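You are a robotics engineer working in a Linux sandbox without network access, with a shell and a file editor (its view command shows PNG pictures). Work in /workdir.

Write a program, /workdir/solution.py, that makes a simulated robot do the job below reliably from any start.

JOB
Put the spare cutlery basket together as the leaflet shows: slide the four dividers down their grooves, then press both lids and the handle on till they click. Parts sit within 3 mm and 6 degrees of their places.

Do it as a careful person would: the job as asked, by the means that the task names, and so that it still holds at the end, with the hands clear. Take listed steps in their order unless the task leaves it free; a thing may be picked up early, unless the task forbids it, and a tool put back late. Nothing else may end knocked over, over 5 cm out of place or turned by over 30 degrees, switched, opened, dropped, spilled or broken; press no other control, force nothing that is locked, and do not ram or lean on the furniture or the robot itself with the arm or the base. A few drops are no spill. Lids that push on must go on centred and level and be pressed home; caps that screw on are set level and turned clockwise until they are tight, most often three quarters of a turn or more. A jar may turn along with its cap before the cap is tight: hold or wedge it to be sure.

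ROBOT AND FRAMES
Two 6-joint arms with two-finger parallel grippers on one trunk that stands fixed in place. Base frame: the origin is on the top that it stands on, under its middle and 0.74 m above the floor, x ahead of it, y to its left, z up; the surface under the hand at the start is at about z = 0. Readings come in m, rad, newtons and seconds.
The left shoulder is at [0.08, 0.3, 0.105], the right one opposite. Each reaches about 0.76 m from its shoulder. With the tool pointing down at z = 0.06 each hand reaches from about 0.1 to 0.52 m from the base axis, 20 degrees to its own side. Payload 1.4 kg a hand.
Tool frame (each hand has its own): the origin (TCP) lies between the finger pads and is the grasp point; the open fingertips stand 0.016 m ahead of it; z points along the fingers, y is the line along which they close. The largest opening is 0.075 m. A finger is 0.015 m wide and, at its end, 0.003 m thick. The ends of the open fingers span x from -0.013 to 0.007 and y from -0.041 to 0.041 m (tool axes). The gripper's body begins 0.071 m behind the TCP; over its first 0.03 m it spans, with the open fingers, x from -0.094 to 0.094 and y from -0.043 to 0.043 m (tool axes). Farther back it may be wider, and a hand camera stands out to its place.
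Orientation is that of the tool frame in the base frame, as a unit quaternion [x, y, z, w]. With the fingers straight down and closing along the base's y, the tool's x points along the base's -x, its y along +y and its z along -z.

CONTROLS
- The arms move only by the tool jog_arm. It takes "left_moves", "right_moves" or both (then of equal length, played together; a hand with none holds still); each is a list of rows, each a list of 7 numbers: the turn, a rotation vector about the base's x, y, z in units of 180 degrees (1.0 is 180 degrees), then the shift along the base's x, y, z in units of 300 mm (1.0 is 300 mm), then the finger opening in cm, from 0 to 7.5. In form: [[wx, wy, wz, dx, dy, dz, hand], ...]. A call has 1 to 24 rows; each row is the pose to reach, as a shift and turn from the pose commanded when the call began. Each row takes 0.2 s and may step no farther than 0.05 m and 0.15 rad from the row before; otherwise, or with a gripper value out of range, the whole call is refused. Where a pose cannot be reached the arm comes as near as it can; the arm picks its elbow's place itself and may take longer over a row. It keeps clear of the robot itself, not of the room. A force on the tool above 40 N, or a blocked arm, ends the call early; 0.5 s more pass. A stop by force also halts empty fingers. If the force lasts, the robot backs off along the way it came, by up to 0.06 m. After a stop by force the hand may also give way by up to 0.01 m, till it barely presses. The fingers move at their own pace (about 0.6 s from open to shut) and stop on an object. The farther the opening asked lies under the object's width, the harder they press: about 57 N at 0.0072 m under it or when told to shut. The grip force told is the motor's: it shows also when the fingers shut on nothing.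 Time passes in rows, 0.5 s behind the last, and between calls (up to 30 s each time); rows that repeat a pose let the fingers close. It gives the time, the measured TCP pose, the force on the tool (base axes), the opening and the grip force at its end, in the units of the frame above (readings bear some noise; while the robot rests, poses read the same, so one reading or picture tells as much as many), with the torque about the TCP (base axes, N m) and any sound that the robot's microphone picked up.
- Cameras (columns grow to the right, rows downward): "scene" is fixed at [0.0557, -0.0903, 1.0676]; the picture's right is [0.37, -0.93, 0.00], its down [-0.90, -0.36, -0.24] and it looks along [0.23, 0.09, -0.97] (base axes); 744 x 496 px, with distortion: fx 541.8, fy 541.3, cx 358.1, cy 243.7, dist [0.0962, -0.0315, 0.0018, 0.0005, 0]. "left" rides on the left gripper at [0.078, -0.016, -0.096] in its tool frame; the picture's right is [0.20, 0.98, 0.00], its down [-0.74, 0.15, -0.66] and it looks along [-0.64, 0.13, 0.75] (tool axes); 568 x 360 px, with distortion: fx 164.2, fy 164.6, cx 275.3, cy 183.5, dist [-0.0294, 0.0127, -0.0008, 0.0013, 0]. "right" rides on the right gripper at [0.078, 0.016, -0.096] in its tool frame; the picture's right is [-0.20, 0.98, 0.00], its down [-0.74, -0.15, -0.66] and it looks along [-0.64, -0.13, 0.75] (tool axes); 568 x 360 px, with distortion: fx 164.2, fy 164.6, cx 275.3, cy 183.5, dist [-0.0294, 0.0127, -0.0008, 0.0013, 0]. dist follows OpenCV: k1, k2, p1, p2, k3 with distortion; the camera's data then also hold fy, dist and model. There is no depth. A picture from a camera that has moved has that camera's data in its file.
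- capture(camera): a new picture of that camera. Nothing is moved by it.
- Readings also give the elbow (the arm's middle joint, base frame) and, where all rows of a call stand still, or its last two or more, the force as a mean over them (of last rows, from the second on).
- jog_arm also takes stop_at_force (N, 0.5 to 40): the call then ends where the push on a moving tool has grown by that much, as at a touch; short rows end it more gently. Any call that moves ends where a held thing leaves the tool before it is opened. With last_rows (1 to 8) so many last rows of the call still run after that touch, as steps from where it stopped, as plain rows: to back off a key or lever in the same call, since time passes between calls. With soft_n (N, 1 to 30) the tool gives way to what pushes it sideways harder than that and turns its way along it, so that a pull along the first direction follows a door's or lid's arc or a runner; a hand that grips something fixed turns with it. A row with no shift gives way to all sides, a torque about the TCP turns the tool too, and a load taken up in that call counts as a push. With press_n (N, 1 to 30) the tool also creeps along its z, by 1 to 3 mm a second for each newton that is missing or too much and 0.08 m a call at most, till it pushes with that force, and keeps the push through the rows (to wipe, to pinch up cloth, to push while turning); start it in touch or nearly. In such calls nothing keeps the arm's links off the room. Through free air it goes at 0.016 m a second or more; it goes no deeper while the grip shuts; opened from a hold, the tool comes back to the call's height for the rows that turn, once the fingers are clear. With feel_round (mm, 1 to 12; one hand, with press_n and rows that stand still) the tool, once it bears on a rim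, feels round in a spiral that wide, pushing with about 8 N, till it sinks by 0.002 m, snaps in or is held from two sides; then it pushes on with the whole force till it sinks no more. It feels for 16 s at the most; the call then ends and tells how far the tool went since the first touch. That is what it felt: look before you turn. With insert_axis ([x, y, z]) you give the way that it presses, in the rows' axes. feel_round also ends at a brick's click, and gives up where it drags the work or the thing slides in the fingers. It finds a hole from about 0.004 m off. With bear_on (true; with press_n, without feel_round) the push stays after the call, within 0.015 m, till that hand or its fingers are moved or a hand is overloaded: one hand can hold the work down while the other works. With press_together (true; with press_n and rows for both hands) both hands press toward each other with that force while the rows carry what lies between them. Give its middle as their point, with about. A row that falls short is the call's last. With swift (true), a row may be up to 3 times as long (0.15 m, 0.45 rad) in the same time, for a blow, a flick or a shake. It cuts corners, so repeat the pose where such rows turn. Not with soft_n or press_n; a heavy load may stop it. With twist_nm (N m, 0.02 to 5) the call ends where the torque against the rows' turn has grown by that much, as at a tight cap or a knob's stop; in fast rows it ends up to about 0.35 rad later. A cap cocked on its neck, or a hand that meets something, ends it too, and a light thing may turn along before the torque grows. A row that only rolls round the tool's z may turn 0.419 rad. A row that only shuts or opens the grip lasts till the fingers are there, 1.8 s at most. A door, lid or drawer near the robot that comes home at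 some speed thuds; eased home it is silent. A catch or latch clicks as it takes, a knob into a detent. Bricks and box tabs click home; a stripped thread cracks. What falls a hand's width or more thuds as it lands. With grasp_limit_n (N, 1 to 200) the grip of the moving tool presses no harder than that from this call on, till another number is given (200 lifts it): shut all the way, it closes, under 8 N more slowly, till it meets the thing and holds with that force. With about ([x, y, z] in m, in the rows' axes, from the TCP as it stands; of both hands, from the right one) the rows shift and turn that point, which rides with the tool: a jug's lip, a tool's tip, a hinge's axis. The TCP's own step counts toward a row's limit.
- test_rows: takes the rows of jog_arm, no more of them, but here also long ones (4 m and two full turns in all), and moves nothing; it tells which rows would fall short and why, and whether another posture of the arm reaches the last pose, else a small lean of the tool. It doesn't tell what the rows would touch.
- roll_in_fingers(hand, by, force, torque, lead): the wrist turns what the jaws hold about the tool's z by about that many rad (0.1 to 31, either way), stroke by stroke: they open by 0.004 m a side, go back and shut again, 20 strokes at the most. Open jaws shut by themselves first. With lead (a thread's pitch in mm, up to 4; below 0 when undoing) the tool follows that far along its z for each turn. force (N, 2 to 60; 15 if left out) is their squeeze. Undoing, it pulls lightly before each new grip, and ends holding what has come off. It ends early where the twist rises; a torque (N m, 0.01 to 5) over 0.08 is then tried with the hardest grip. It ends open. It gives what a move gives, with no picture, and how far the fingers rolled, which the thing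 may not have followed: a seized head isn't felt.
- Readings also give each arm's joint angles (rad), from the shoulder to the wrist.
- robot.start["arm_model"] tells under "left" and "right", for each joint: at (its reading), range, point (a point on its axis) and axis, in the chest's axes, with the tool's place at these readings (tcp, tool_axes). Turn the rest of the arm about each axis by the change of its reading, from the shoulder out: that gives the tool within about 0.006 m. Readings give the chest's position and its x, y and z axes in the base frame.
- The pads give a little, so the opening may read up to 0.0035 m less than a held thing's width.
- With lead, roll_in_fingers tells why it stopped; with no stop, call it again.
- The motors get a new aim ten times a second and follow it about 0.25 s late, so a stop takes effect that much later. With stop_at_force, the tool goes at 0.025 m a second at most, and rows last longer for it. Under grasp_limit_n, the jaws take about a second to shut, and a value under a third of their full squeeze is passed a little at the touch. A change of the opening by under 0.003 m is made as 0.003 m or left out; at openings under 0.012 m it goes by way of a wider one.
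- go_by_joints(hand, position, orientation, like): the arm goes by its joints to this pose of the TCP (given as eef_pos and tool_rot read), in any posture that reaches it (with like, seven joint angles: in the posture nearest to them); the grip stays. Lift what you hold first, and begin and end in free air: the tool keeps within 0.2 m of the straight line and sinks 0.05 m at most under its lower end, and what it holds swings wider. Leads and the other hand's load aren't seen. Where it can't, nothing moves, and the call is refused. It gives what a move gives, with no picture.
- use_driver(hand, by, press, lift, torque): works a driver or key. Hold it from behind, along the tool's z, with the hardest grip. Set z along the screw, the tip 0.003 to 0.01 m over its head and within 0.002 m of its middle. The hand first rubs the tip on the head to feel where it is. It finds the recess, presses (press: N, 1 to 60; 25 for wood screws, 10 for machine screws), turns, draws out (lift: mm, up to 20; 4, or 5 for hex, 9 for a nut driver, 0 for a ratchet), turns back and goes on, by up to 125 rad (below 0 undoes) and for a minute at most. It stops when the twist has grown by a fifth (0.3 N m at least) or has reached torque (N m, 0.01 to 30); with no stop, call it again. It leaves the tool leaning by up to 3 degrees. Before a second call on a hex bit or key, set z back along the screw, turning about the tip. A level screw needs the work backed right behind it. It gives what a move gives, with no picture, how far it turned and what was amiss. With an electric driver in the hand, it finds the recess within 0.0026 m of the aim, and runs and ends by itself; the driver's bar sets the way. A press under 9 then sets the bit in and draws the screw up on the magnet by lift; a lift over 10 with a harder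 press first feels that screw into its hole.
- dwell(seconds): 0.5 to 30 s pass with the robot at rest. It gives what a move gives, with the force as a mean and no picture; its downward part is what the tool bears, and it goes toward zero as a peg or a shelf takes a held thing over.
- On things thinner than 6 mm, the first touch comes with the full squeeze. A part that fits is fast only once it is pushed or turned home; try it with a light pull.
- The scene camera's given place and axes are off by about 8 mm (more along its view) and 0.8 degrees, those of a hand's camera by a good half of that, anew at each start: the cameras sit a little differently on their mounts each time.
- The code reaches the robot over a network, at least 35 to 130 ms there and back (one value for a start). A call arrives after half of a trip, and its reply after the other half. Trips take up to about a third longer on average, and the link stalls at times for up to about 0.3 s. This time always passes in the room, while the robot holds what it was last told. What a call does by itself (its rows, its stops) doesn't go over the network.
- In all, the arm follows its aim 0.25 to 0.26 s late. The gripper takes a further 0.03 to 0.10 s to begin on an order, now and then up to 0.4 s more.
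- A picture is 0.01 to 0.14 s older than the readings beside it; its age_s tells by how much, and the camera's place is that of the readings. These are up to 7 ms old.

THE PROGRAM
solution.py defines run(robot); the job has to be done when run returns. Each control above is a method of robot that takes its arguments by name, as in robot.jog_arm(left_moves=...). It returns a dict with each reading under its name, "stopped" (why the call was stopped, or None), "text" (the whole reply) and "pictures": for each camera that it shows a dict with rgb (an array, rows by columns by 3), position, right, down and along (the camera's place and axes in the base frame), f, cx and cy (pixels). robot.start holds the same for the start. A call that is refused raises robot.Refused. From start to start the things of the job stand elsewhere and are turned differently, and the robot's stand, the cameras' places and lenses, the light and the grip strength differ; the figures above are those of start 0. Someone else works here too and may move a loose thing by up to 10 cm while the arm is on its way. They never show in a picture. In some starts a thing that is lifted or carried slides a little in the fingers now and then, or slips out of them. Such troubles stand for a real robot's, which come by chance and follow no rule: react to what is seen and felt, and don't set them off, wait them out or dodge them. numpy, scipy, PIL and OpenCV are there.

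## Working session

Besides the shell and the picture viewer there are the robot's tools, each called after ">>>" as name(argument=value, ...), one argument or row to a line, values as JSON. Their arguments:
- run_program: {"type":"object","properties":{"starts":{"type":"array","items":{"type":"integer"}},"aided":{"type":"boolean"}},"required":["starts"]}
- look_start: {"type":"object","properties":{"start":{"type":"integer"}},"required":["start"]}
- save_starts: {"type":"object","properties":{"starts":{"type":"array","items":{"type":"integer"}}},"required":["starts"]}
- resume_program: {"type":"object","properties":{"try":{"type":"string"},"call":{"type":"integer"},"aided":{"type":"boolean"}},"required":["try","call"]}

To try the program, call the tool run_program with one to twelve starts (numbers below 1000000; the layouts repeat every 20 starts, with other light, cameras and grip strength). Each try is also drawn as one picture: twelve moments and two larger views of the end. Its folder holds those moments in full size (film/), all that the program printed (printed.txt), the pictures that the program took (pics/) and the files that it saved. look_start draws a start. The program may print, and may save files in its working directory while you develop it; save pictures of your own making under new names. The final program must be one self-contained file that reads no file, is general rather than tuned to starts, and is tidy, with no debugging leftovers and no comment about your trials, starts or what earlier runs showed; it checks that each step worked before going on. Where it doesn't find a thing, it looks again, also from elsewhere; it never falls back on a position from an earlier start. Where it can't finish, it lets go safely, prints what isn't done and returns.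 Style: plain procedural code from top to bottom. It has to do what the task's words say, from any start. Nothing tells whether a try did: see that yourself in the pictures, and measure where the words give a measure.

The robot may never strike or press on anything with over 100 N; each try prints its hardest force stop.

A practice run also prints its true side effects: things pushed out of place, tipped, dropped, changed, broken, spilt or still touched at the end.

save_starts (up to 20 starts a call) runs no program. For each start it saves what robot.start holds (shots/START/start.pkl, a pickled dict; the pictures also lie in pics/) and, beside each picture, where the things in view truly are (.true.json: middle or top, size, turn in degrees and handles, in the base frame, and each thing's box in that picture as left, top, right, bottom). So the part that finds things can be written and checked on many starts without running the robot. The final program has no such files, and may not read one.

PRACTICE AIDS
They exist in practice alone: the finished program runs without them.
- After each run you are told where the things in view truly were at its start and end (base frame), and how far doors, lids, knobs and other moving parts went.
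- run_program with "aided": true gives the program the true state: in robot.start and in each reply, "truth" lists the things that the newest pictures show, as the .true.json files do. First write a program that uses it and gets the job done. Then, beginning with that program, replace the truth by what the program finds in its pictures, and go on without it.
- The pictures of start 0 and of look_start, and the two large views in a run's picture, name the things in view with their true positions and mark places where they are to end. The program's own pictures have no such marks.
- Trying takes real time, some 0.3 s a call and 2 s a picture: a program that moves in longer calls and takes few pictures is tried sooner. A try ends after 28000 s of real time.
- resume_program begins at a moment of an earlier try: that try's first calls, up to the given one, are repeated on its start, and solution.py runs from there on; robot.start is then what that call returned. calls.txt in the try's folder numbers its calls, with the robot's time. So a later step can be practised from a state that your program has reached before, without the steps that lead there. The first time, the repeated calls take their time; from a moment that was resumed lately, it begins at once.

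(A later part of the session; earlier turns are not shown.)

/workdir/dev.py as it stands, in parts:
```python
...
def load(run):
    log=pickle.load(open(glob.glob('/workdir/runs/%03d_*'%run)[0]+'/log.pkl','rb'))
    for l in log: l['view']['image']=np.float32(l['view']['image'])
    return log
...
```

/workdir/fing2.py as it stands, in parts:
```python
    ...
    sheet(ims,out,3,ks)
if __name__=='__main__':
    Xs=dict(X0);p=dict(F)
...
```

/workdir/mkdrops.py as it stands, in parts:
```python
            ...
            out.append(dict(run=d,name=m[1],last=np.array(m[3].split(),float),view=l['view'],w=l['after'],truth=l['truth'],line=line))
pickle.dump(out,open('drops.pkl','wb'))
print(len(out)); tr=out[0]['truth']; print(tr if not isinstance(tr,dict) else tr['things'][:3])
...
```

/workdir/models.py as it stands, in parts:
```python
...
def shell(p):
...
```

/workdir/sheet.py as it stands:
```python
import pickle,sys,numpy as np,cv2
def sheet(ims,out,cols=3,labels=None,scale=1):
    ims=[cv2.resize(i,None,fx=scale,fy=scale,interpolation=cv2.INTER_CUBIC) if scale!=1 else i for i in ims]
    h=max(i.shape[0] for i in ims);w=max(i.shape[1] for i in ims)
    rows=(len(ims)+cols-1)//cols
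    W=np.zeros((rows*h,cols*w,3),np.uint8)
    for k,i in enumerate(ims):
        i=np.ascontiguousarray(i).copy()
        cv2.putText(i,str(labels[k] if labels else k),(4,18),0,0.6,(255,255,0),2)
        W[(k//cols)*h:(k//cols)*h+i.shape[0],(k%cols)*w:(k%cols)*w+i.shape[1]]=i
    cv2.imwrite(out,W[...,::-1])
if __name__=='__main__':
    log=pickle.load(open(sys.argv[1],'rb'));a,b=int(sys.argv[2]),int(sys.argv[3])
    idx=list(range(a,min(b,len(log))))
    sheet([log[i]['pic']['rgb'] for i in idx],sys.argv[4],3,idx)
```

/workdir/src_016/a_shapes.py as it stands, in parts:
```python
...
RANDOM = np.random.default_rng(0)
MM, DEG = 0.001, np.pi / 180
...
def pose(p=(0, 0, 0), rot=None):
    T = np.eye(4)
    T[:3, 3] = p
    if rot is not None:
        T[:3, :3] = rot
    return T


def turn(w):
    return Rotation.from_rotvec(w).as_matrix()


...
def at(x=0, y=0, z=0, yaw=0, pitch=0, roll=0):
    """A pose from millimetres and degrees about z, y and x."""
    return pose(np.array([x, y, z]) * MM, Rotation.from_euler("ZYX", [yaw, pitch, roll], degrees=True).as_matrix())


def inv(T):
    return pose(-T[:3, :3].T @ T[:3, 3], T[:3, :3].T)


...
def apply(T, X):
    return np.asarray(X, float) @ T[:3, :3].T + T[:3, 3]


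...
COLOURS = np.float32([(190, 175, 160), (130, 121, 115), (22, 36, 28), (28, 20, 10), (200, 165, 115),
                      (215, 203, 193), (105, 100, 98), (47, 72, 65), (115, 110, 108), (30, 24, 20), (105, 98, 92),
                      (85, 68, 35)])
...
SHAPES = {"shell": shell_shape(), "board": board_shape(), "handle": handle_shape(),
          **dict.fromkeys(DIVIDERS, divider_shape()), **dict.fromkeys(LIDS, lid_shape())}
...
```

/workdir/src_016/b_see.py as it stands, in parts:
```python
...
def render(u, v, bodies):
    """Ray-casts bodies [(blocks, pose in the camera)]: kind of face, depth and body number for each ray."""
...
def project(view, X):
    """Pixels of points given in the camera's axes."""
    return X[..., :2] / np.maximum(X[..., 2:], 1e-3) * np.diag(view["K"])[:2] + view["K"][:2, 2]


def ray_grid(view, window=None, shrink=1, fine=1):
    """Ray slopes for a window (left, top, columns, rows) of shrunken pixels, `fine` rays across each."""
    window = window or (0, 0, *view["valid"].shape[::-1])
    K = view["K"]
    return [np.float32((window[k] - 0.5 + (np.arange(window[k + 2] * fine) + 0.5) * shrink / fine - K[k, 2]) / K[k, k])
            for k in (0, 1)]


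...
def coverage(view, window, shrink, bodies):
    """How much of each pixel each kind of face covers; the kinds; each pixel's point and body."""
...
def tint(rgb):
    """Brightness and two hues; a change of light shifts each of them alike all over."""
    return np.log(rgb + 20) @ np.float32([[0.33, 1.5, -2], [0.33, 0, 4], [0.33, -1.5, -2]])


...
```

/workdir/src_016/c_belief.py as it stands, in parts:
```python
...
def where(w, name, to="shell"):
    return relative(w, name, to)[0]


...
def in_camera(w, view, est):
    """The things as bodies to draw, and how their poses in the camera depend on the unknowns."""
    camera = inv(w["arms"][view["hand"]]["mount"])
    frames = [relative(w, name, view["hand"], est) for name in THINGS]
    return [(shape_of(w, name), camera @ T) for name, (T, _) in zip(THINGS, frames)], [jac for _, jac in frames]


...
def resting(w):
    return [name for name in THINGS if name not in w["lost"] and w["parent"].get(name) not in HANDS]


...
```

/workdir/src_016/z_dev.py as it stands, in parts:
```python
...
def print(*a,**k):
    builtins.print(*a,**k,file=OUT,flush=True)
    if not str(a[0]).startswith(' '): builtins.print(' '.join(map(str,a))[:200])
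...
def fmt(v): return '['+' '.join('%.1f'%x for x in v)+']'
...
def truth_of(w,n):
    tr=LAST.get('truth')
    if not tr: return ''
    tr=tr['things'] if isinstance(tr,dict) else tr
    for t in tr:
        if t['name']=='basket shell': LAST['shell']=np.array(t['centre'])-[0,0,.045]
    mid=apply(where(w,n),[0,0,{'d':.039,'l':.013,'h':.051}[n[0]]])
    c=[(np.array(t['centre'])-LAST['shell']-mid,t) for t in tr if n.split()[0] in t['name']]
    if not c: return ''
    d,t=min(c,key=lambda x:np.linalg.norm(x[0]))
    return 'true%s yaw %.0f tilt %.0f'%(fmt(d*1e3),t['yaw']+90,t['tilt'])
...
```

View /workdir/v/drops.png

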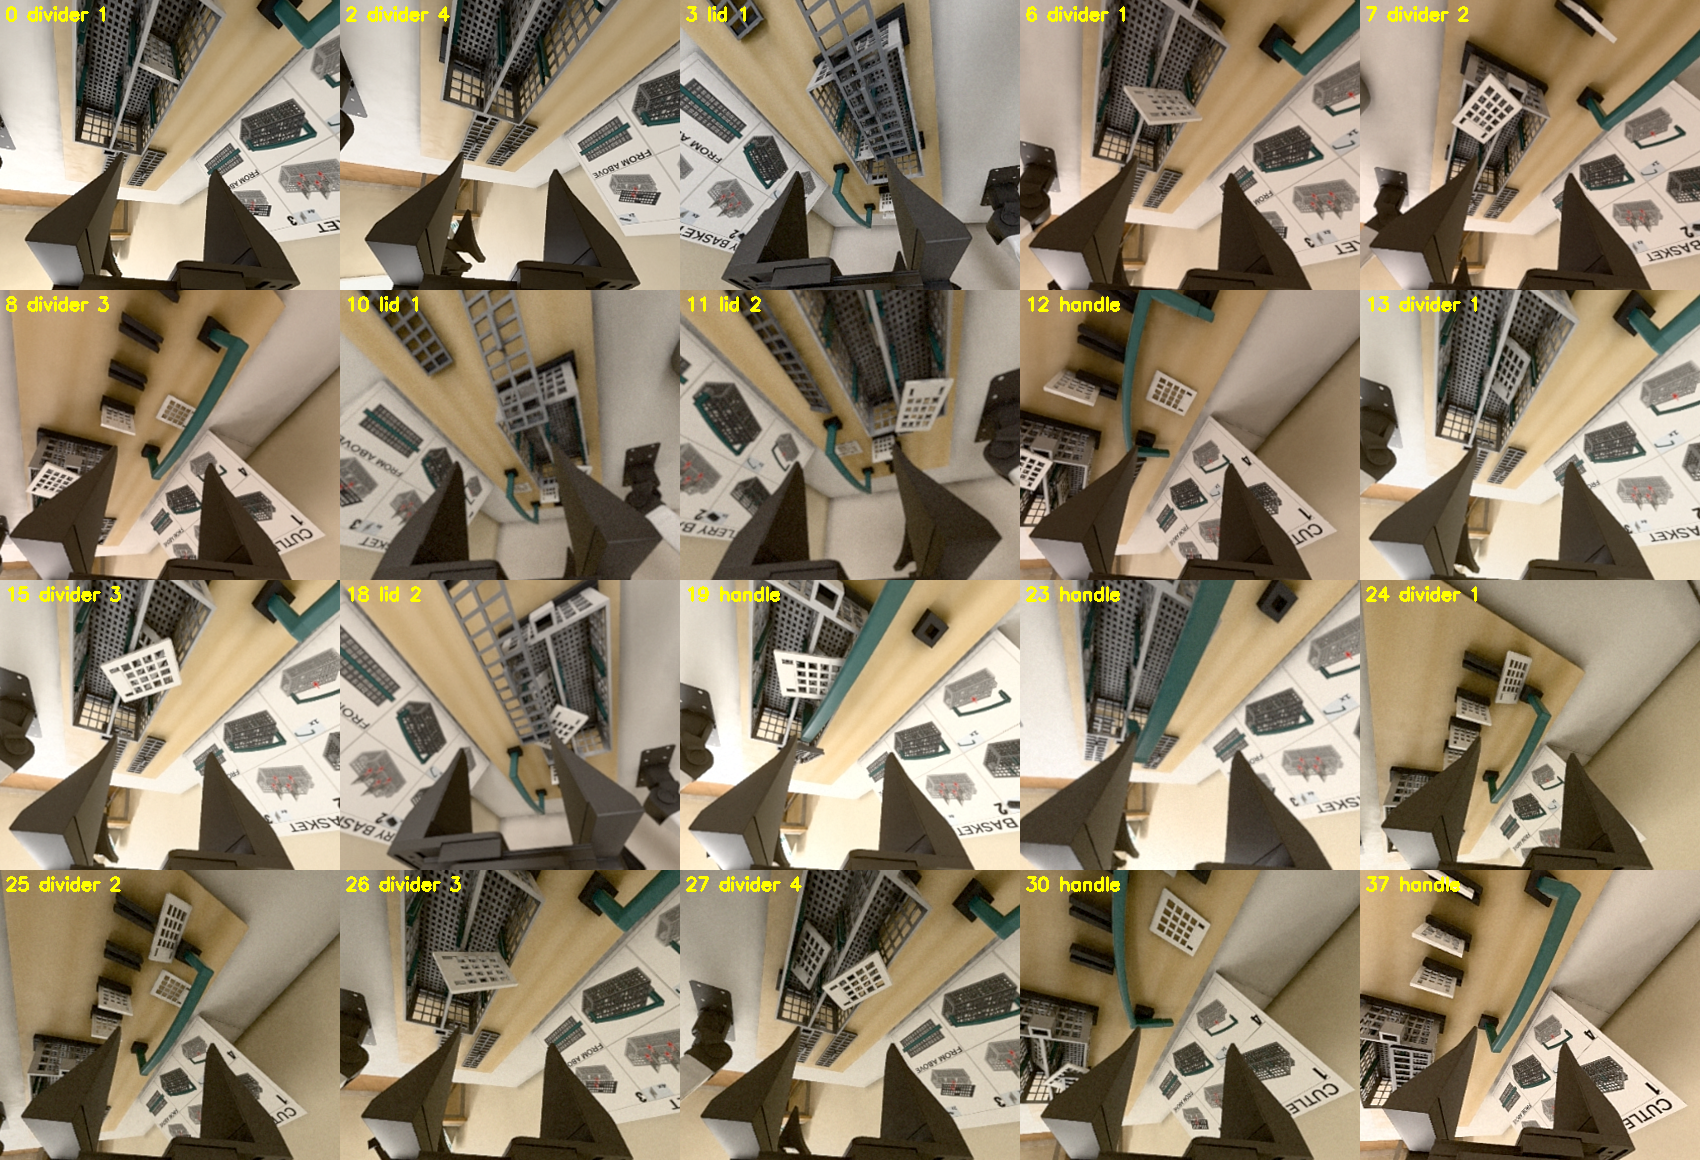

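```bash
cd /workdir && cat > t8.py <<'EOF'
exec(open('dev.py').read())
D=pickle.load(open('drops.pkl','rb'))
def likeness(view, bodies, stuff):
    window=(0,0,*view["valid"].shape[::-1])
    cover, kinds, _, _ = coverage(view, window, 1, bodies)
    image, use = cv2.GaussianBlur(view["image"], (0, 0), 0.5), view["valid"] & (cover[..., kinds > 0].sum(2) > 0.9)
    A = cover[use]
    gain = np.median(image[use] / (A @ COLOURS[kinds // 6]), axis=0)
    usual = gain * COLOURS[kinds // 6]
    weight = np.ones(len(A), np.float32)
    for _ in range(3):
        colours = np.linalg.solve((A.T * weight) @ A + 5 * np.eye(len(kinds)), (A.T * weight) @ image[use] + 5 * usual)
        weight = 1 / (1 + ((image[use] - A @ colours) ** 2).mean(1) / 150)
    seen = tint(image)
    odd = seen - tint(np.maximum(cover @ colours, 0))
    own = seen - tint(gain * COLOURS[stuff])
    own[..., 0] -= np.clip(own[..., 0], -0.45, 0.2)
    odd[..., 0] *= 0.8
    return np.float32(np.clip(np.linalg.norm(odd, axis=2) - np.linalg.norm(own, axis=2) - 0.08, -0.25, 0.25) * view["valid"] * np.where(use, 1, 0.3))
if __name__=='__main__':
  ims=[]
  for k in [0,3,6,7,8,10,11,12,13,15,18,19,23,24,26,27,28,29,30,37]:
    o=D[k]; v=o['view']; v['image']=np.float32(v['image']); w=o['w']
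    t=time.time(); L=likeness(v,in_camera(w,v,w['est'])[0],SHAPES[o['name']][0]['stuff'])
    im=np.uint8(np.clip(128+L*500,0,255))[:290,110:450].copy(); cv2.putText(im,'%d %s'%(k,o['name']),(5,280),0,.6,255,2); ims.append(im)
  print(time.time()-t)
  cv2.imwrite('v/like.png',np.vstack([np.hstack(ims[k:k+5]) for k in range(0,20,5)]))
EOF
python3 t8.py
```

```text
0.3352022171020508
```

View /workdir/v/like.png

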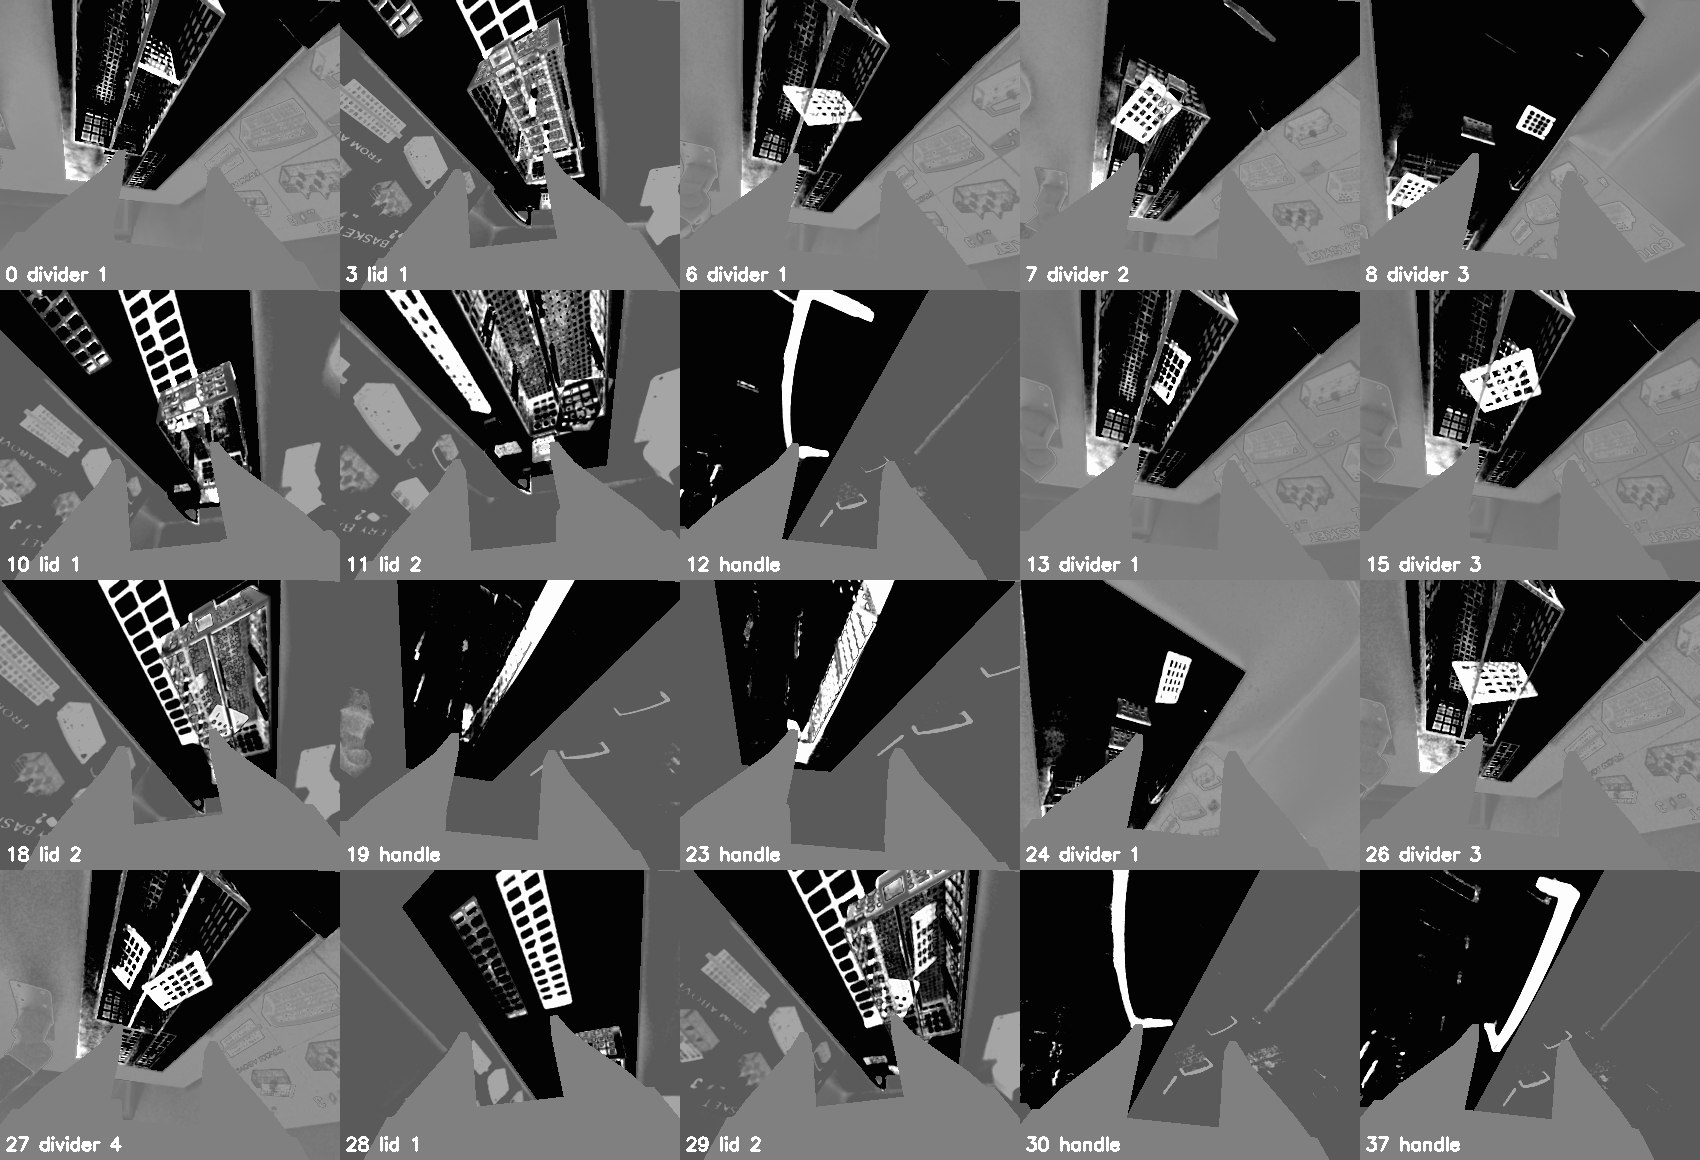

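```bash
cd /workdir && cat > t9.py <<'EOF'
exec(open('t8.py').read().split("if __name__")[0])
import builtins
def sample(blocks, count=200):
    """Random points within a shape, and the area that each stands for when seen along x, y and z."""
    sizes = np.array([b["hi"] - b["lo"] for b in blocks])
    points, areas = [], []
    for b, size, share in zip(blocks, sizes, (faces := sizes.prod(1) / sizes.min(1)) / faces.sum()):
        X = RANDOM.uniform(b["lo"], b["hi"], (int(count * share) + 1, 3))
        keep = np.all([(X - point) @ normal < 0 for normal, point in b["cuts"]] + [np.ones(len(X))], axis=0)
        if b["holes"]:
            across = np.delete(X, b["holes"][0], 1).T
            keep &= np.any([np.searchsorted(edges, x) % 2 == 0 for edges, x in zip(b["holes"][1:], across)], axis=0)
        points.append(X[keep])
        areas.append(np.tile(size.prod() / size / len(X), (keep.sum(), 1)))
    return np.float32(np.vstack(points)), np.float32(np.vstack(areas))

def silhouettes(maps, blocks):
    """Poses in which the shape covers most of what looks like it, best first. maps: (view, camera pose, likeness)."""
    X, areas = sample(blocks, 400)
    middle = (X.min(0) + X.max(0)) / 2
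    def score(R, p, grow):
        total = -1e5 * np.maximum(0, -(R[:, 2] @ (X - middle).T).min(1) - p[:, 2] - 2*MM)
        for (view, camera, _), like in zip(maps, grow):
            Rc, pc = np.float32(camera[:3, :3].T @ R), np.float32(apply(inv(camera), p))
            P = (X - middle) @ Rc.swapaxes(1, 2) + pc[:, None]
            toward = np.abs(pc[:, None] @ Rc)[:, 0]
            got = cv2.remap(like, np.float32(project(view, P)), None, cv2.INTER_LINEAR)
            total += (got * (toward @ areas.T) / np.maximum(P[..., 2], 0.05) ** 3).sum(1) * view["K"][0, 0] ** 2
        return total
    view, camera, like = maps[-1]
    weights = np.maximum(cv2.GaussianBlur(like, (0, 0), 1) - 0.08, 1e-6).ravel()
    N=12000
    row, column = np.unravel_index(RANDOM.choice(like.size, N, p=weights / weights.sum()), like.shape)
    u, v = ray_grid(view)
    rays = np.c_[u[column], v[row], np.ones(N)] @ camera[:3, :3].T
    R = Rotation.random(N, RANDOM).as_matrix()
    flat=np.array([at(roll=a, pitch=b)[:3, :3] for a, b in ((0, 0), (0, 0), (90, 0), (0, 90))])
    R[::2] = turn(RANDOM.uniform(-np.pi, np.pi, (N // 2, 1)) * [0, 0, 1]) @ flat[RANDOM.integers(4, size=N // 2)]
    p = camera[:3, 3] + rays * ((RANDOM.uniform(0, 0.12, N) - camera[2, 3]) / np.minimum(rays[:, 2], -0.1))[:, None]
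    p -= (R @ (X[RANDOM.integers(len(X), size=N)] - middle)[..., None])[..., 0]
    for radius, keep, rounds, step in ((3, 600, 12, 8), (2, 150, 25, 4), (1, 60, 40, 2.5), (0, 40, 50, 1.2)):
        disc = cv2.getStructuringElement(cv2.MORPH_ELLIPSE, (2 * radius + 1,) * 2)
        grow = [cv2.GaussianBlur(cv2.dilate(cv2.GaussianBlur(m[2], (0, 0), 0.7), disc), (0, 0), 0.5 + radius) for m in maps]
        scores = score(R, p, grow)
        order = np.argsort(-scores)[:keep]
        R, p, scores = R[order], p[order], scores[order]
        for _ in range(rounds * 3):
            d = RANDOM.normal(size=(keep, 7)) * step * (RANDOM.random((keep, 7)) < 0.4)
            R2 = R @ turn(d[:, :3] * 0.7 * MM / np.linalg.norm(np.cross(np.eye(3)[:, None], X - middle), axis=2).mean(1))
            p2 = p + d[:, 3:6] * 0.7 * MM + (p - camera[:3, 3]) * d[:, 6:] * 0.008
            new = score(R2, p2, grow)
            better = new > scores
            R[better], p[better], scores[better] = R2[better], p2[better], new[better]
    return [(scores[k], pose(p[k] - R[k] @ middle, R[k])) for k in np.argsort(-scores)]

def describe(o,T):
    n=o['name']; tr=o['truth']; sh=[np.array(t['centre'])-[0,0,.045] for t in tr if t['name']=='basket shell']
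    sh=sh[0] if sh else o['w']['est']['shell'][:3,3]
    mid=apply(T,[0,0,{'d':.039,'l':.013,'h':.051}[n[0]]])
    d,t=min([(np.array(t['centre'])-sh-mid,t) for t in tr if n.split()[0] in t['name']],key=lambda x:np.linalg.norm(x[0]))
    return '%s err %s tilt %.0f/%.0f'%(fmt(mid*1e3),fmt(d*1e3),np.degrees(np.arccos(T[2,2])),t['tilt'])
if __name__=='__main__':
  for k in eval('np.r_['+sys.argv[1]+']'):
    o=D[k]; v=o['view']; v['image']=np.float32(v['image']); w=o['w']; n=o['name']
    t=time.time(); L=likeness(v,in_camera(w,v,w['est'])[0],SHAPES[n][0]['stuff'])
    cam=where(w,v['hand'])@w['arms'][v['hand']]['mount']
    res=silhouettes([(v,cam,L)],SHAPES[n])
    print(k,n,'%.1fs'%(time.time()-t),*['| %.0f %s'%(s,describe(o,T)) for s,T in (res[0],res[8])])
EOF
python3 t9.py 0:38
```

```text
0 divider 1 2.3s | 538 [-48.3 52.1 229.3] err [76.3 -16.1 -186.3] tilt 87/0 | 451 [-45.4 69.1 211.4] err [73.4 -33.1 -168.4] tilt 22/0
1 divider 2 2.8s | 586 [-40.7 318.0 232.3] err [96.7 -9.0 -193.3] tilt 118/3 | 468 [-39.2 306.7 221.8] err [95.2 2.3 -182.8] tilt 17/3
2 divider 4 2.5s | 517 [39.8 38.3 208.2] err [-11.8 -2.3 -165.2] tilt 53/0 | 294 [-71.0 -22.7 190.1] err [99.0 58.7 -147.1] tilt 79/0
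3 lid 1 2.2s | 1253 [-31.2 -96.3 144.3] err [17.2 24.3 -46.3] tilt 85/3 | 1009 [-38.2 -133.0 132.3] err [24.2 61.0 -34.3] tilt 91/3
4 lid 2 2.4s | 1933 [86.2 -349.5 147.6] err [43.8 68.5 -134.6] tilt 87/0 | 1421 [54.4 -382.3 138.3] err [75.6 101.3 -125.3] tilt 102/0
5 handle 3.4s | 2598 [202.2 257.3 188.8] err [-57.2 -17.3 -137.8] tilt 158/0 | 1923 [157.3 348.7 135.9] err [-12.3 -108.7 -84.9] tilt 104/0
6 divider 1 2.8s | 327 [3.4 55.5 150.6] err [15.6 -21.5 -41.6] tilt 24/56 | 318 [3.0 59.4 157.5] err [16.0 -25.4 -48.5] tilt 21/56
7 divider 2 2.6s | 583 [-39.3 132.3 216.2] err [16.3 -54.3 -124.2] tilt 79/90 | 353 [-31.7 140.3 192.0] err [8.7 -62.3 -100.0] tilt 37/90
8 divider 3 2.6s | 512 [-11.4 240.6 250.9] err [61.4 -40.6 -211.9] tilt 98/0 | 358 [-40.2 231.7 211.8] err [17.2 -153.7 -119.8] tilt 69/90
9 divider 4 2.5s | 428 [-28.0 200.4 235.9] err [5.0 -122.4 -143.9] tilt 107/90 | 368 [-36.2 185.1 219.5] err [13.2 -107.1 -127.5] tilt 100/90
10 lid 1 2.3s | 1663 [-17.9 -202.2 121.9] err [26.9 18.2 -60.9] tilt 88/30 | 1039 [-20.5 -193.9 119.8] err [29.5 9.9 -58.8] tilt 89/30
11 lid 2 2.4s | 2428 [58.9 -16.0 156.4] err [74.1 -9.0 -143.4] tilt 124/150 | 1625 [114.3 -38.9 182.0] err [18.7 13.9 -169.0] tilt 37/150
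12 handle 3.3s | 2259 [44.4 343.4 130.5] err [88.6 -122.4 -102.5] tilt 92/86 | 1723 [106.2 349.0 184.6] err [26.8 -128.0 -156.6] tilt 86/86
13 divider 1 2.8s | 458 [-48.9 69.2 217.2] err [75.9 -68.2 -196.2] tilt 58/90 | 390 [-56.8 45.0 212.4] err [83.8 -44.0 -191.4] tilt 82/90
14 divider 2 2.7s | 304 [-25.9 292.5 233.3] err [69.9 17.5 -194.3] tilt 86/0 | 219 [-57.0 243.2 202.5] err [107.0 11.8 -163.5] tilt 86/0
15 divider 3 2.7s | 455 [18.1 28.4 99.6] err [0.9 -4.4 -7.6] tilt 91/90 | 450 [18.2 29.1 100.7] err [0.8 -5.1 -8.7] tilt 91/90
16 divider 4 2.4s | 304 [-37.0 184.0 208.0] err [84.0 15.0 -169.0] tilt 72/2 | 226 [-24.8 190.4 212.8] err [71.8 8.6 -173.8] tilt 126/2
17 lid 1 2.3s | 2263 [9.0 -341.0 154.5] err [24.0 61.0 -141.5] tilt 111/0 | 1927 [-5.3 -325.2 144.9] err [38.3 45.2 -131.9] tilt 89/0
18 lid 2 2.1s | 1356 [13.3 -76.1 173.0] err [36.7 -4.9 -75.0] tilt 79/5 | 831 [25.4 -89.7 151.7] err [24.6 8.7 -53.7] tilt 92/5
19 handle 3.1s | 3418 [-7.8 127.8 119.5] err [46.8 -73.8 -62.5] tilt 75/3 | 2102 [121.0 195.2 138.5] err [-82.0 -141.2 -81.5] tilt 43/3
20 divider 1 2.6s | 176 [-39.4 324.0 208.7] err [89.4 -14.0 -169.7] tilt 31/0 | 153 [-56.1 280.3 191.9] err [106.1 -25.3 -152.9] tilt 93/0
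21 divider 2 2.8s | 339 [-38.5 290.9 213.5] err [89.5 18.1 -174.5] tilt 15/2 | 269 [-50.2 257.7 197.2] err [100.2 -2.7 -158.2] tilt 48/0
22 lid 2 2.1s | 2546 [4.8 -330.4 146.2] err [-50.8 71.4 -133.2] tilt 113/0 | 1122 [-1.3 -308.1 166.7] err [-44.7 49.1 -153.7] tilt 68/0
23 handle 3.5s | 3588 [-95.6 139.2 129.1] err [116.6 -64.2 -36.1] tilt 158/23 | 2539 [111.9 92.4 187.6] err [-90.9 -17.4 -94.6] tilt 84/23
24 divider 1 2.8s | 240 [41.1 421.4 196.9] err [8.9 -111.4 -157.9] tilt 29/0 | 173 [74.3 387.7 98.3] err [26.7 -21.7 -85.3] tilt 37/90
25 divider 2 2.6s | 300 [49.6 371.7 179.2] err [51.4 -5.7 -166.2] tilt 28/90 | 277 [69.3 374.2 104.7] err [31.7 -8.2 -91.7] tilt 36/90
26 divider 3 2.5s | 655 [-4.0 59.4 207.7] err [23.0 -28.4 -98.7] tilt 89/65 | 415 [-14.3 62.5 205.4] err [33.3 -31.5 -96.4] tilt 104/65
27 divider 4 2.8s | 318 [-22.6 69.8 183.7] err [55.6 -62.8 -91.7] tilt 27/90 | 271 [-13.7 57.5 153.6] err [46.7 -50.5 -61.6] tilt 16/90
28 lid 1 2.4s | 1916 [-1.3 -343.2 144.9] err [38.3 62.2 -131.9] tilt 87/0 | 1470 [-3.1 -332.5 133.1] err [40.1 51.5 -120.1] tilt 89/0
29 lid 2 2.7s | 1437 [4.2 -120.8 150.6] err [46.8 46.8 -51.6] tilt 94/5 | 895 [4.0 -62.8 154.9] err [47.0 -11.2 -55.9] tilt 68/5
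30 handle 3.4s | 1532 [30.0 285.8 144.4] err [97.0 -56.8 -116.4] tilt 93/86 | 857 [127.2 249.2 125.9] err [-0.2 -20.2 -97.9] tilt 76/86
31 divider 1 3.4s | 249 [-40.1 381.0 223.3] err [90.1 -16.0 -184.3] tilt 1/0 | 210 [-43.0 389.6 214.5] err [93.0 -24.6 -175.5] tilt 8/0
32 divider 2 2.9s | 339 [-42.1 310.6 236.1] err [86.1 -0.6 -197.1] tilt 104/0 | 227 [-50.6 333.4 200.9] err [94.6 -23.4 -161.9] tilt 21/0
33 divider 3 2.7s | 410 [-52.0 259.2 230.6] err [98.0 -5.2 -191.6] tilt 109/1 | 235 [1.1 347.0 165.7] err [48.9 18.0 -126.7] tilt 48/0
34 divider 4 2.4s | 496 [-44.0 220.7 225.0] err [89.0 -20.7 -186.0] tilt 28/0 | 327 [-50.1 195.0 214.1] err [95.1 5.0 -175.1] tilt 19/0
35 lid 1 2.7s | 1695 [7.9 -338.6 131.9] err [25.1 58.6 -118.9] tilt 84/0 | 1338 [6.6 -340.3 126.2] err [26.4 60.3 -113.2] tilt 103/0
36 lid 2 2.0s | 1959 [2.6 -47.2 114.8] err [27.4 44.2 -14.8] tilt 86/2 | 1403 [-55.0 -109.2 124.0] err [85.0 106.2 -24.0] tilt 135/2
37 handle 3.1s | 2045 [164.1 364.1 153.6] err [-12.1 -123.1 -102.6] tilt 109/9 | 1643 [147.0 232.2 138.8] err [5.0 8.8 -87.8] tilt 153/9
```

```bash
cd /workdir && python3 - <<'EOF'
s=open('t9.py').read()
s=s.replace('def silhouettes(maps, blocks):','''def relief(w):
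    """The height of what could bear a part at each place, on a 2 mm grid round the shell."""
    grid = np.arange(-0.6, 0.6, 0.002, np.float32) / 8
    depth = render(grid, grid, [(SHAPES[name], at(z=8000, roll=180) @ where(w, name)) for name in resting(w)])[1]
    return cv2.dilate(np.maximum(8 - depth, -0.022), np.ones((7, 7), np.uint8))

def silhouettes(maps, blocks, heights):''')
s=s.replace('''        total = -1e5 * np.maximum(0, -(R[:, 2] @ (X - middle).T).min(1) - p[:, 2] - 2*MM)
''','''        P = (X - middle) @ np.float32(R).swapaxes(1, 2) + np.float32(p)[:, None]
        under = cv2.remap(heights, np.float32(P[..., :2] * [500, -500] + 300), None, cv2.INTER_NEAREST)
        total = -4e4 * (np.maximum(0, (P[..., 2] - under).min(1) - 3 * MM) + np.maximum(0, (np.minimum(under, 0) - P[..., 2]).max(1)- 2 * MM) + np.maximum(0, p[:, 2] - 0.125))
''')
s=s.replace("silhouettes([(v,cam,L)],SHAPES[n])","silhouettes([(v,cam,L)],SHAPES[n],relief(w))")
open('t9.py','w').write(s)
EOF
python3 t9.py 0:38
```

```text
0 divider 1 3.4s | 132 [-33.0 -92.6 124.4] err [61.0 128.6 -81.4] tilt 36/0 | 130 [-33.5 -89.5 125.0] err [61.5 125.5 -82.0] tilt 41/0
1 divider 2 3.8s | 134 [54.3 312.3 59.2] err [1.7 -3.3 -20.2] tilt 3/3 | 134 [53.7 313.4 62.7] err [2.3 -4.4 -23.7] tilt 3/3
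2 divider 4 3.0s | 116 [-12.1 -7.1 124.8] err [40.1 43.1 -81.8] tilt 72/0 | 96 [-5.0 -17.7 103.4] err [33.0 53.7 -60.4] tilt 87/0
3 lid 1 3.3s | 920 [-42.3 -107.4 124.0] err [28.3 35.4 -26.0] tilt 92/3 | 690 [-18.8 -133.3 121.2] err [4.8 61.3 -23.2] tilt 111/3
4 lid 2 3.2s | 742 [130.8 -282.2 15.2] err [-0.8 1.2 -2.2] tilt 5/0 | 619 [96.7 -344.9 105.7] err [33.3 63.9 -92.7] tilt 88/0
5 handle 4.7s | 1825 [142.4 214.6 92.8] err [2.6 25.4 -41.8] tilt 150/0 | 1353 [144.5 209.0 72.4] err [0.5 31.0 -21.4] tilt 19/0
6 divider 1 3.5s | 305 [15.3 38.6 117.9] err [3.7 -4.6 -8.9] tilt 54/56 | 300 [13.4 39.6 119.8] err [5.6 -5.6 -10.8] tilt 51/56
7 divider 2 3.0s | 334 [-22.4 80.1 96.3] err [-0.6 -2.1 -4.3] tilt 89/90 | 309 [-22.8 79.8 97.3] err [-0.2 -1.8 -5.3] tilt 93/90
8 divider 3 3.3s | 143 [-26.0 86.4 114.1] err [3.0 -8.4 -22.1] tilt 119/90 | 141 [-25.4 127.6 124.7] err [2.4 -49.6 -32.7] tilt 23/90
9 divider 4 3.9s | 201 [-21.0 117.0 124.7] err [-2.0 -39.0 -32.7] tilt 21/90 | 201 [-21.1 116.0 124.2] err [-1.9 -38.0 -32.2] tilt 22/90
10 lid 1 3.1s | 1320 [-14.3 -179.2 129.3] err [23.3 -4.8 -68.3] tilt 88/30 | 813 [-8.9 -188.5 107.9] err [17.9 4.5 -46.9] tilt 85/30
11 lid 2 3.4s | 1828 [-25.2 -36.5 139.6] err [37.2 -156.5 -80.6] tilt 86/28 | 1052 [-22.9 -41.4 114.1] err [34.9 -151.6 -55.1] tilt 131/28
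12 handle 4.4s | 2237 [47.0 344.3 129.4] err [86.0 -123.3 -101.4] tilt 91/86 | 1162 [130.3 221.4 50.3] err [2.7 -0.4 -22.3] tilt 65/86
13 divider 1 3.1s | 142 [-56.4 -81.4 124.9] err [83.4 82.4 -103.9] tilt 51/90 | 141 [-55.7 -78.1 124.9] err [82.7 79.1 -103.9] tilt 48/90
14 divider 2 3.7s | 129 [43.1 312.2 53.3] err [0.9 -2.2 -14.3] tilt 5/0 | 128 [42.9 312.3 53.2] err [1.1 -2.3 -14.2] tilt 5/0
15 divider 3 3.8s | 453 [19.1 26.0 95.2] err [-0.1 -2.0 -3.2] tilt 88/90 | 448 [19.2 26.0 95.0] err [-0.2 -2.0 -3.0] tilt 87/90
16 divider 4 3.5s | 147 [47.6 199.4 54.0] err [-0.6 -0.4 -15.0] tilt 4/2 | 146 [47.1 200.1 56.0] err [-0.1 -1.1 -17.0] tilt 4/2
17 lid 1 3.3s | 820 [-0.6 -328.1 106.1] err [33.6 48.1 -93.1] tilt 91/0 | 676 [17.3 -343.4 100.4] err [15.7 63.4 -87.4] tilt 109/0
18 lid 2 2.9s | 592 [8.6 -103.6 127.5] err [41.4 22.6 -29.5] tilt 92/5 | 410 [52.4 -156.4 87.8] err [-2.4 75.4 10.2] tilt 9/5
19 handle 4.2s | 2599 [-7.2 105.0 121.6] err [46.2 -51.0 -64.6] tilt 72/3 | 1542 [-11.6 222.6 88.6] err [50.6 -168.6 -31.6] tilt 150/3
20 divider 1 3.0s | 126 [48.6 369.1 60.5] err [2.4 -4.1 -21.5] tilt 3/0 | 126 [48.8 368.8 59.0] err [2.2 -3.8 -20.0] tilt 3/0
21 divider 2 3.5s | 144 [49.0 311.9 55.5] err [2.0 -2.9 -16.5] tilt 2/2 | 143 [48.2 313.1 59.6] err [2.8 -4.1 -20.6] tilt 2/2
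22 lid 2 3.3s | 934 [9.6 -294.8 107.2] err [-55.6 35.8 -94.2] tilt 87/0 | 609 [-19.2 -284.0 88.6] err [-26.8 25.0 -75.6] tilt 118/0
23 handle 4.9s | 3011 [-78.4 91.0 124.4] err [99.4 -16.0 -31.4] tilt 141/23 | 2088 [-13.2 105.5 124.4] err [34.2 -30.5 -31.4] tilt 52/23
24 divider 1 3.6s | 154 [101.0 365.1 11.3] err [-0.0 0.9 1.7] tilt 90/90 | 148 [100.7 365.4 13.6] err [0.3 0.6 -0.6] tilt 86/90
25 divider 2 4.6s | 240 [101.0 365.7 10.8] err [0.0 0.3 2.2] tilt 93/90 | 228 [99.4 364.6 15.3] err [1.6 1.4 -2.3] tilt 88/90
26 divider 3 4.3s | 392 [16.6 34.9 116.5] err [2.4 -3.9 -7.5] tilt 60/65 | 391 [16.2 35.3 116.8] err [2.8 -4.3 -7.8] tilt 58/65
27 divider 4 3.4s | 211 [10.3 35.7 121.9] err [22.7 -28.7 -29.9] tilt 15/90 | 189 [-8.1 18.5 109.6] err [41.1 -11.5 -17.6] tilt 54/90
28 lid 1 3.4s | 766 [-0.7 -356.3 101.0] err [37.7 75.3 -88.0] tilt 93/0 | 636 [-7.2 -335.0 104.2] err [44.2 54.0 -91.2] tilt 95/0
29 lid 2 3.4s | 927 [26.9 -126.2 124.6] err [24.1 52.2 -25.6] tilt 85/5 | 533 [51.9 -75.0 100.3] err [-0.9 1.0 -1.3] tilt 6/5
30 handle 4.5s | 1081 [111.2 301.3 110.2] err [15.8 -72.3 -82.2] tilt 79/86 | 581 [91.1 387.7 69.6] err [35.9 -158.7 -41.6] tilt 23/86
31 divider 1 3.9s | 103 [-101.9 378.1 21.8] err [151.9 -13.1 17.2] tilt 59/0 | 84 [-105.4 398.1 21.0] err [155.4 -33.1 18.0] tilt 65/0
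32 divider 2 2.9s | 84 [44.8 309.4 48.2] err [-0.8 0.6 -9.2] tilt 5/0 | 84 [44.5 309.7 48.9] err [-0.5 0.3 -9.9] tilt 5/0
33 divider 3 3.8s | 137 [42.8 379.6 39.2] err [7.2 -14.6 -0.2] tilt 35/0 | 130 [39.0 363.3 66.8] err [11.0 1.7 -27.8] tilt 20/0
34 divider 4 3.3s | 105 [43.4 203.0 56.3] err [1.6 -3.0 -17.3] tilt 5/0 | 104 [43.1 203.3 57.4] err [1.9 -3.3 -18.4] tilt 5/0
35 lid 1 3.4s | 966 [9.7 -352.0 106.9] err [23.3 72.0 -93.9] tilt 88/0 | 634 [34.6 -280.0 13.7] err [-1.6 -0.0 -0.7] tilt 7/0
36 lid 2 3.2s | 2003 [5.2 -44.6 115.9] err [24.8 41.6 -15.9] tilt 83/2 | 1280 [10.9 -49.5 113.3] err [19.1 46.5 -13.3] tilt 87/2
37 handle 5.0s | 1464 [139.2 235.4 88.7] err [12.8 5.6 -37.7] tilt 20/9 | 1301 [150.0 233.9 89.0] err [2.0 7.1 -38.0] tilt 11/9
```

```bash
cd /workdir && python3 - <<'EOF'
s=open('t9.py').read()
a=s.index("            got = cv2.remap(like"); b=s.index("        return total")
s=s[:a]+'''            pixel = np.float32(project(view, P))
            got = cv2.remap(like, pixel, None, cv2.INTER_LINEAR)
            area = (toward @ areas.T) / np.maximum(P[..., 2], 0.05) ** 3 * view["K"][0, 0] ** 2
            # Points that fall on the same patch of the picture share it.
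            patch = np.int64(np.clip(pixel, 0, 999) // 6) @ [1, 200] + 40000 * np.arange(len(R))[:, None]
            same = np.unique(patch, return_inverse=True)[1].reshape(patch.shape)
            total += (got * area * np.minimum(1, FILL / np.bincount(same.ravel(), area.ravel())[same])).sum(1)
'''+s[b:]
s=s.replace("total = -4e4 *","total = -2e5 *").replace("import builtins","FILL=36")
open('t9.py','w').write(s)
EOF
python3 t9.py 0:38
```

```text
0 divider 1 5.9s | 126 [-64.5 -72.4 124.5] err [92.5 108.4 -81.5] tilt 47/0 | 114 [-46.9 -84.2 123.4] err [74.9 120.2 -80.4] tilt 3/0
1 divider 2 6.1s | 124 [56.6 308.2 45.5] err [-0.6 0.8 -6.5] tilt 2/3 | 122 [55.7 309.4 49.9] err [0.3 -0.4 -10.9] tilt 1/3
2 divider 4 5.5s | 78 [-5.2 -13.6 105.7] err [33.2 49.6 -62.7] tilt 79/0 | 70 [-10.8 -4.6 120.6] err [38.8 40.6 -77.6] tilt 104/0
3 lid 1 5.1s | 313 [-15.0 -73.2 103.2] err [1.0 1.2 -5.2] tilt 8/3 | 255 [-13.9 -72.8 94.4] err [-0.1 0.8 3.6] tilt 163/3
4 lid 2 5.7s | 551 [131.7 -282.1 13.2] err [-1.7 1.1 -0.2] tilt 6/0 | 305 [123.9 -360.2 23.0] err [6.1 79.2 -10.0] tilt 167/0
5 handle 7.0s | 557 [140.5 214.7 62.4] err [4.5 25.3 -11.4] tilt 9/0 | 495 [146.1 266.0 59.2] err [-1.1 -26.0 -8.2] tilt 12/0
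6 divider 1 6.3s | 256 [12.6 40.1 120.4] err [6.4 -6.1 -11.4] tilt 49/56 | 236 [16.5 32.5 107.0] err [2.5 1.5 2.0] tilt 60/56
7 divider 2 6.2s | 309 [-22.3 79.3 94.4] err [-0.7 -1.3 -2.4] tilt 90/90 | 301 [-22.0 77.1 90.2] err [-1.0 0.9 1.8] tilt 86/90
8 divider 3 5.2s | 131 [-25.6 85.3 113.5] err [2.6 -7.3 -21.5] tilt 119/90 | 126 [-19.4 90.4 97.7] err [-3.6 -12.4 -5.7] tilt 20/90
9 divider 4 5.3s | 208 [-22.8 81.2 96.7] err [-0.2 -3.2 -4.7] tilt 88/90 | 185 [-23.9 77.5 94.1] err [0.9 0.5 -2.1] tilt 90/90
10 lid 1 5.0s | 400 [9.4 -183.7 62.9] err [-0.4 -0.3 -1.9] tilt 25/30 | 329 [10.3 -166.1 61.1] err [-1.3 -17.9 -0.1] tilt 18/30
11 lid 2 4.8s | 327 [126.1 -50.9 29.9] err [6.9 25.9 -16.9] tilt 88/150 | 258 [126.6 -84.3 28.0] err [6.4 59.3 -15.0] tilt 87/150
12 handle 6.2s | 582 [133.6 221.8 20.8] err [-0.6 -0.8 7.2] tilt 87/86 | 249 [95.3 206.9 63.0] err [37.7 14.1 -35.0] tilt 177/86
13 divider 1 5.0s | 133 [-59.8 -82.9 124.8] err [86.8 83.9 -103.8] tilt 45/90 | 129 [-53.0 -87.6 123.5] err [80.0 88.6 -102.5] tilt 17/90
14 divider 2 5.6s | 118 [43.2 312.4 53.2] err [0.8 -2.4 -14.2] tilt 6/0 | 118 [43.5 312.8 53.5] err [0.5 -2.8 -14.5] tilt 6/0
15 divider 3 5.7s | 415 [18.4 25.6 94.9] err [0.6 -1.6 -2.9] tilt 89/90 | 408 [18.9 24.8 93.4] err [0.1 -0.8 -1.4] tilt 87/90
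16 divider 4 5.4s | 136 [49.1 197.2 47.4] err [-2.1 1.8 -8.4] tilt 4/2 | 134 [46.8 201.6 59.4] err [0.2 -2.6 -20.4] tilt 6/2
17 lid 1 4.5s | 501 [33.2 -280.7 17.6] err [-0.2 0.7 -4.6] tilt 10/0 | 399 [28.8 -279.6 21.0] err [4.2 -0.4 -8.0] tilt 31/0
18 lid 2 4.0s | 348 [53.5 -79.5 94.2] err [-3.5 -1.5 3.8] tilt 8/5 | 240 [53.5 -93.5 88.9] err [-3.5 12.5 9.1] tilt 13/5
19 handle 7.3s | 412 [-60.6 107.8 56.4] err [99.6 -53.8 0.6] tilt 133/3 | 370 [-55.1 113.3 51.1] err [94.1 -59.3 5.9] tilt 90/3
20 divider 1 4.7s | 115 [51.8 365.3 45.5] err [-0.8 -0.3 -6.5] tilt 3/0 | 113 [49.5 367.2 52.7] err [1.5 -2.2 -13.7] tilt 3/0
21 divider 2 5.5s | 126 [47.5 311.9 54.3] err [3.5 -2.9 -15.3] tilt 4/2 | 124 [51.4 308.3 43.1] err [-0.4 0.7 -4.1] tilt 2/2
22 lid 2 4.6s | 445 [-47.2 -274.4 16.1] err [1.2 15.4 -3.1] tilt 3/0 | 336 [-37.6 -200.0 23.6] err [-8.4 -59.0 -10.6] tilt 9/0
23 handle 7.2s | 605 [37.5 5.2 101.0] err [-16.5 69.8 -8.0] tilt 159/23 | 546 [29.7 -1.8 111.1] err [-8.7 76.8 -18.1] tilt 17/23
24 divider 1 5.0s | 150 [100.9 365.0 11.3] err [0.1 1.0 1.7] tilt 91/90 | 143 [100.9 365.2 13.5] err [0.1 0.8 -0.5] tilt 84/90
25 divider 2 5.1s | 222 [100.3 366.5 12.3] err [0.7 -0.5 0.7] tilt 89/90 | 215 [98.8 365.2 17.3] err [2.2 0.8 -4.3] tilt 85/90
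26 divider 3 6.4s | 328 [18.1 33.0 112.5] err [0.9 -2.0 -3.5] tilt 66/65 | 316 [17.9 31.1 109.0] err [1.1 -0.1 0.0] tilt 118/65
27 divider 4 5.3s | 252 [32.3 8.3 94.1] err [0.7 -1.3 -2.1] tilt 90/90 | 162 [-5.1 15.5 103.9] err [38.1 -8.5 -11.9] tilt 59/90
28 lid 1 5.3s | 523 [36.5 -280.0 15.4] err [0.5 -1.0 -2.4] tilt 8/0 | 443 [35.9 -296.4 17.9] err [1.1 15.4 -4.9] tilt 7/0
29 lid 2 5.4s | 354 [52.4 -73.4 96.7] err [-1.4 -0.6 2.3] tilt 8/5 | 239 [51.3 -90.1 99.9] err [-0.3 16.1 -0.9] tilt 4/5
30 handle 7.9s | 369 [130.0 229.6 41.1] err [-3.0 -0.6 -13.1] tilt 87/86 | 264 [93.5 262.7 62.2] err [33.5 -33.7 -34.2] tilt 151/86
31 divider 1 5.3s | 88 [-108.7 381.6 8.9] err [158.7 -16.6 30.1] tilt 92/0 | 71 [50.6 365.8 49.2] err [-0.6 -0.8 -10.2] tilt 5/0
32 divider 2 5.0s | 77 [46.6 307.6 44.0] err [-2.6 2.4 -5.0] tilt 5/0 | 76 [44.5 309.5 50.6] err [-0.5 0.5 -11.6] tilt 5/0
33 divider 3 4.4s | 91 [53.2 364.0 55.4] err [-3.2 1.0 -16.4] tilt 7/0 | 89 [46.7 363.4 60.0] err [3.3 1.6 -21.0] tilt 4/0
34 divider 4 5.9s | 97 [44.1 201.7 52.0] err [0.9 -1.7 -13.0] tilt 5/0 | 97 [44.7 200.6 50.6] err [0.3 -0.6 -11.6] tilt 6/0
35 lid 1 5.3s | 473 [34.2 -280.7 13.6] err [-1.2 0.7 -0.6] tilt 5/0 | 374 [34.2 -296.1 17.8] err [-1.2 16.1 -4.8] tilt 8/0
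36 lid 2 5.0s | 328 [30.2 -44.1 99.0] err [-0.2 41.1 1.0] tilt 3/2 | 296 [31.5 -25.6 93.3] err [-1.5 22.6 6.7] tilt 4/2
37 handle 7.4s | 671 [160.9 238.0 56.9] err [-8.9 3.0 -5.9] tilt 2/9 | 626 [163.9 237.7 57.1] err [-11.9 3.3 -6.1] tilt 3/9
```

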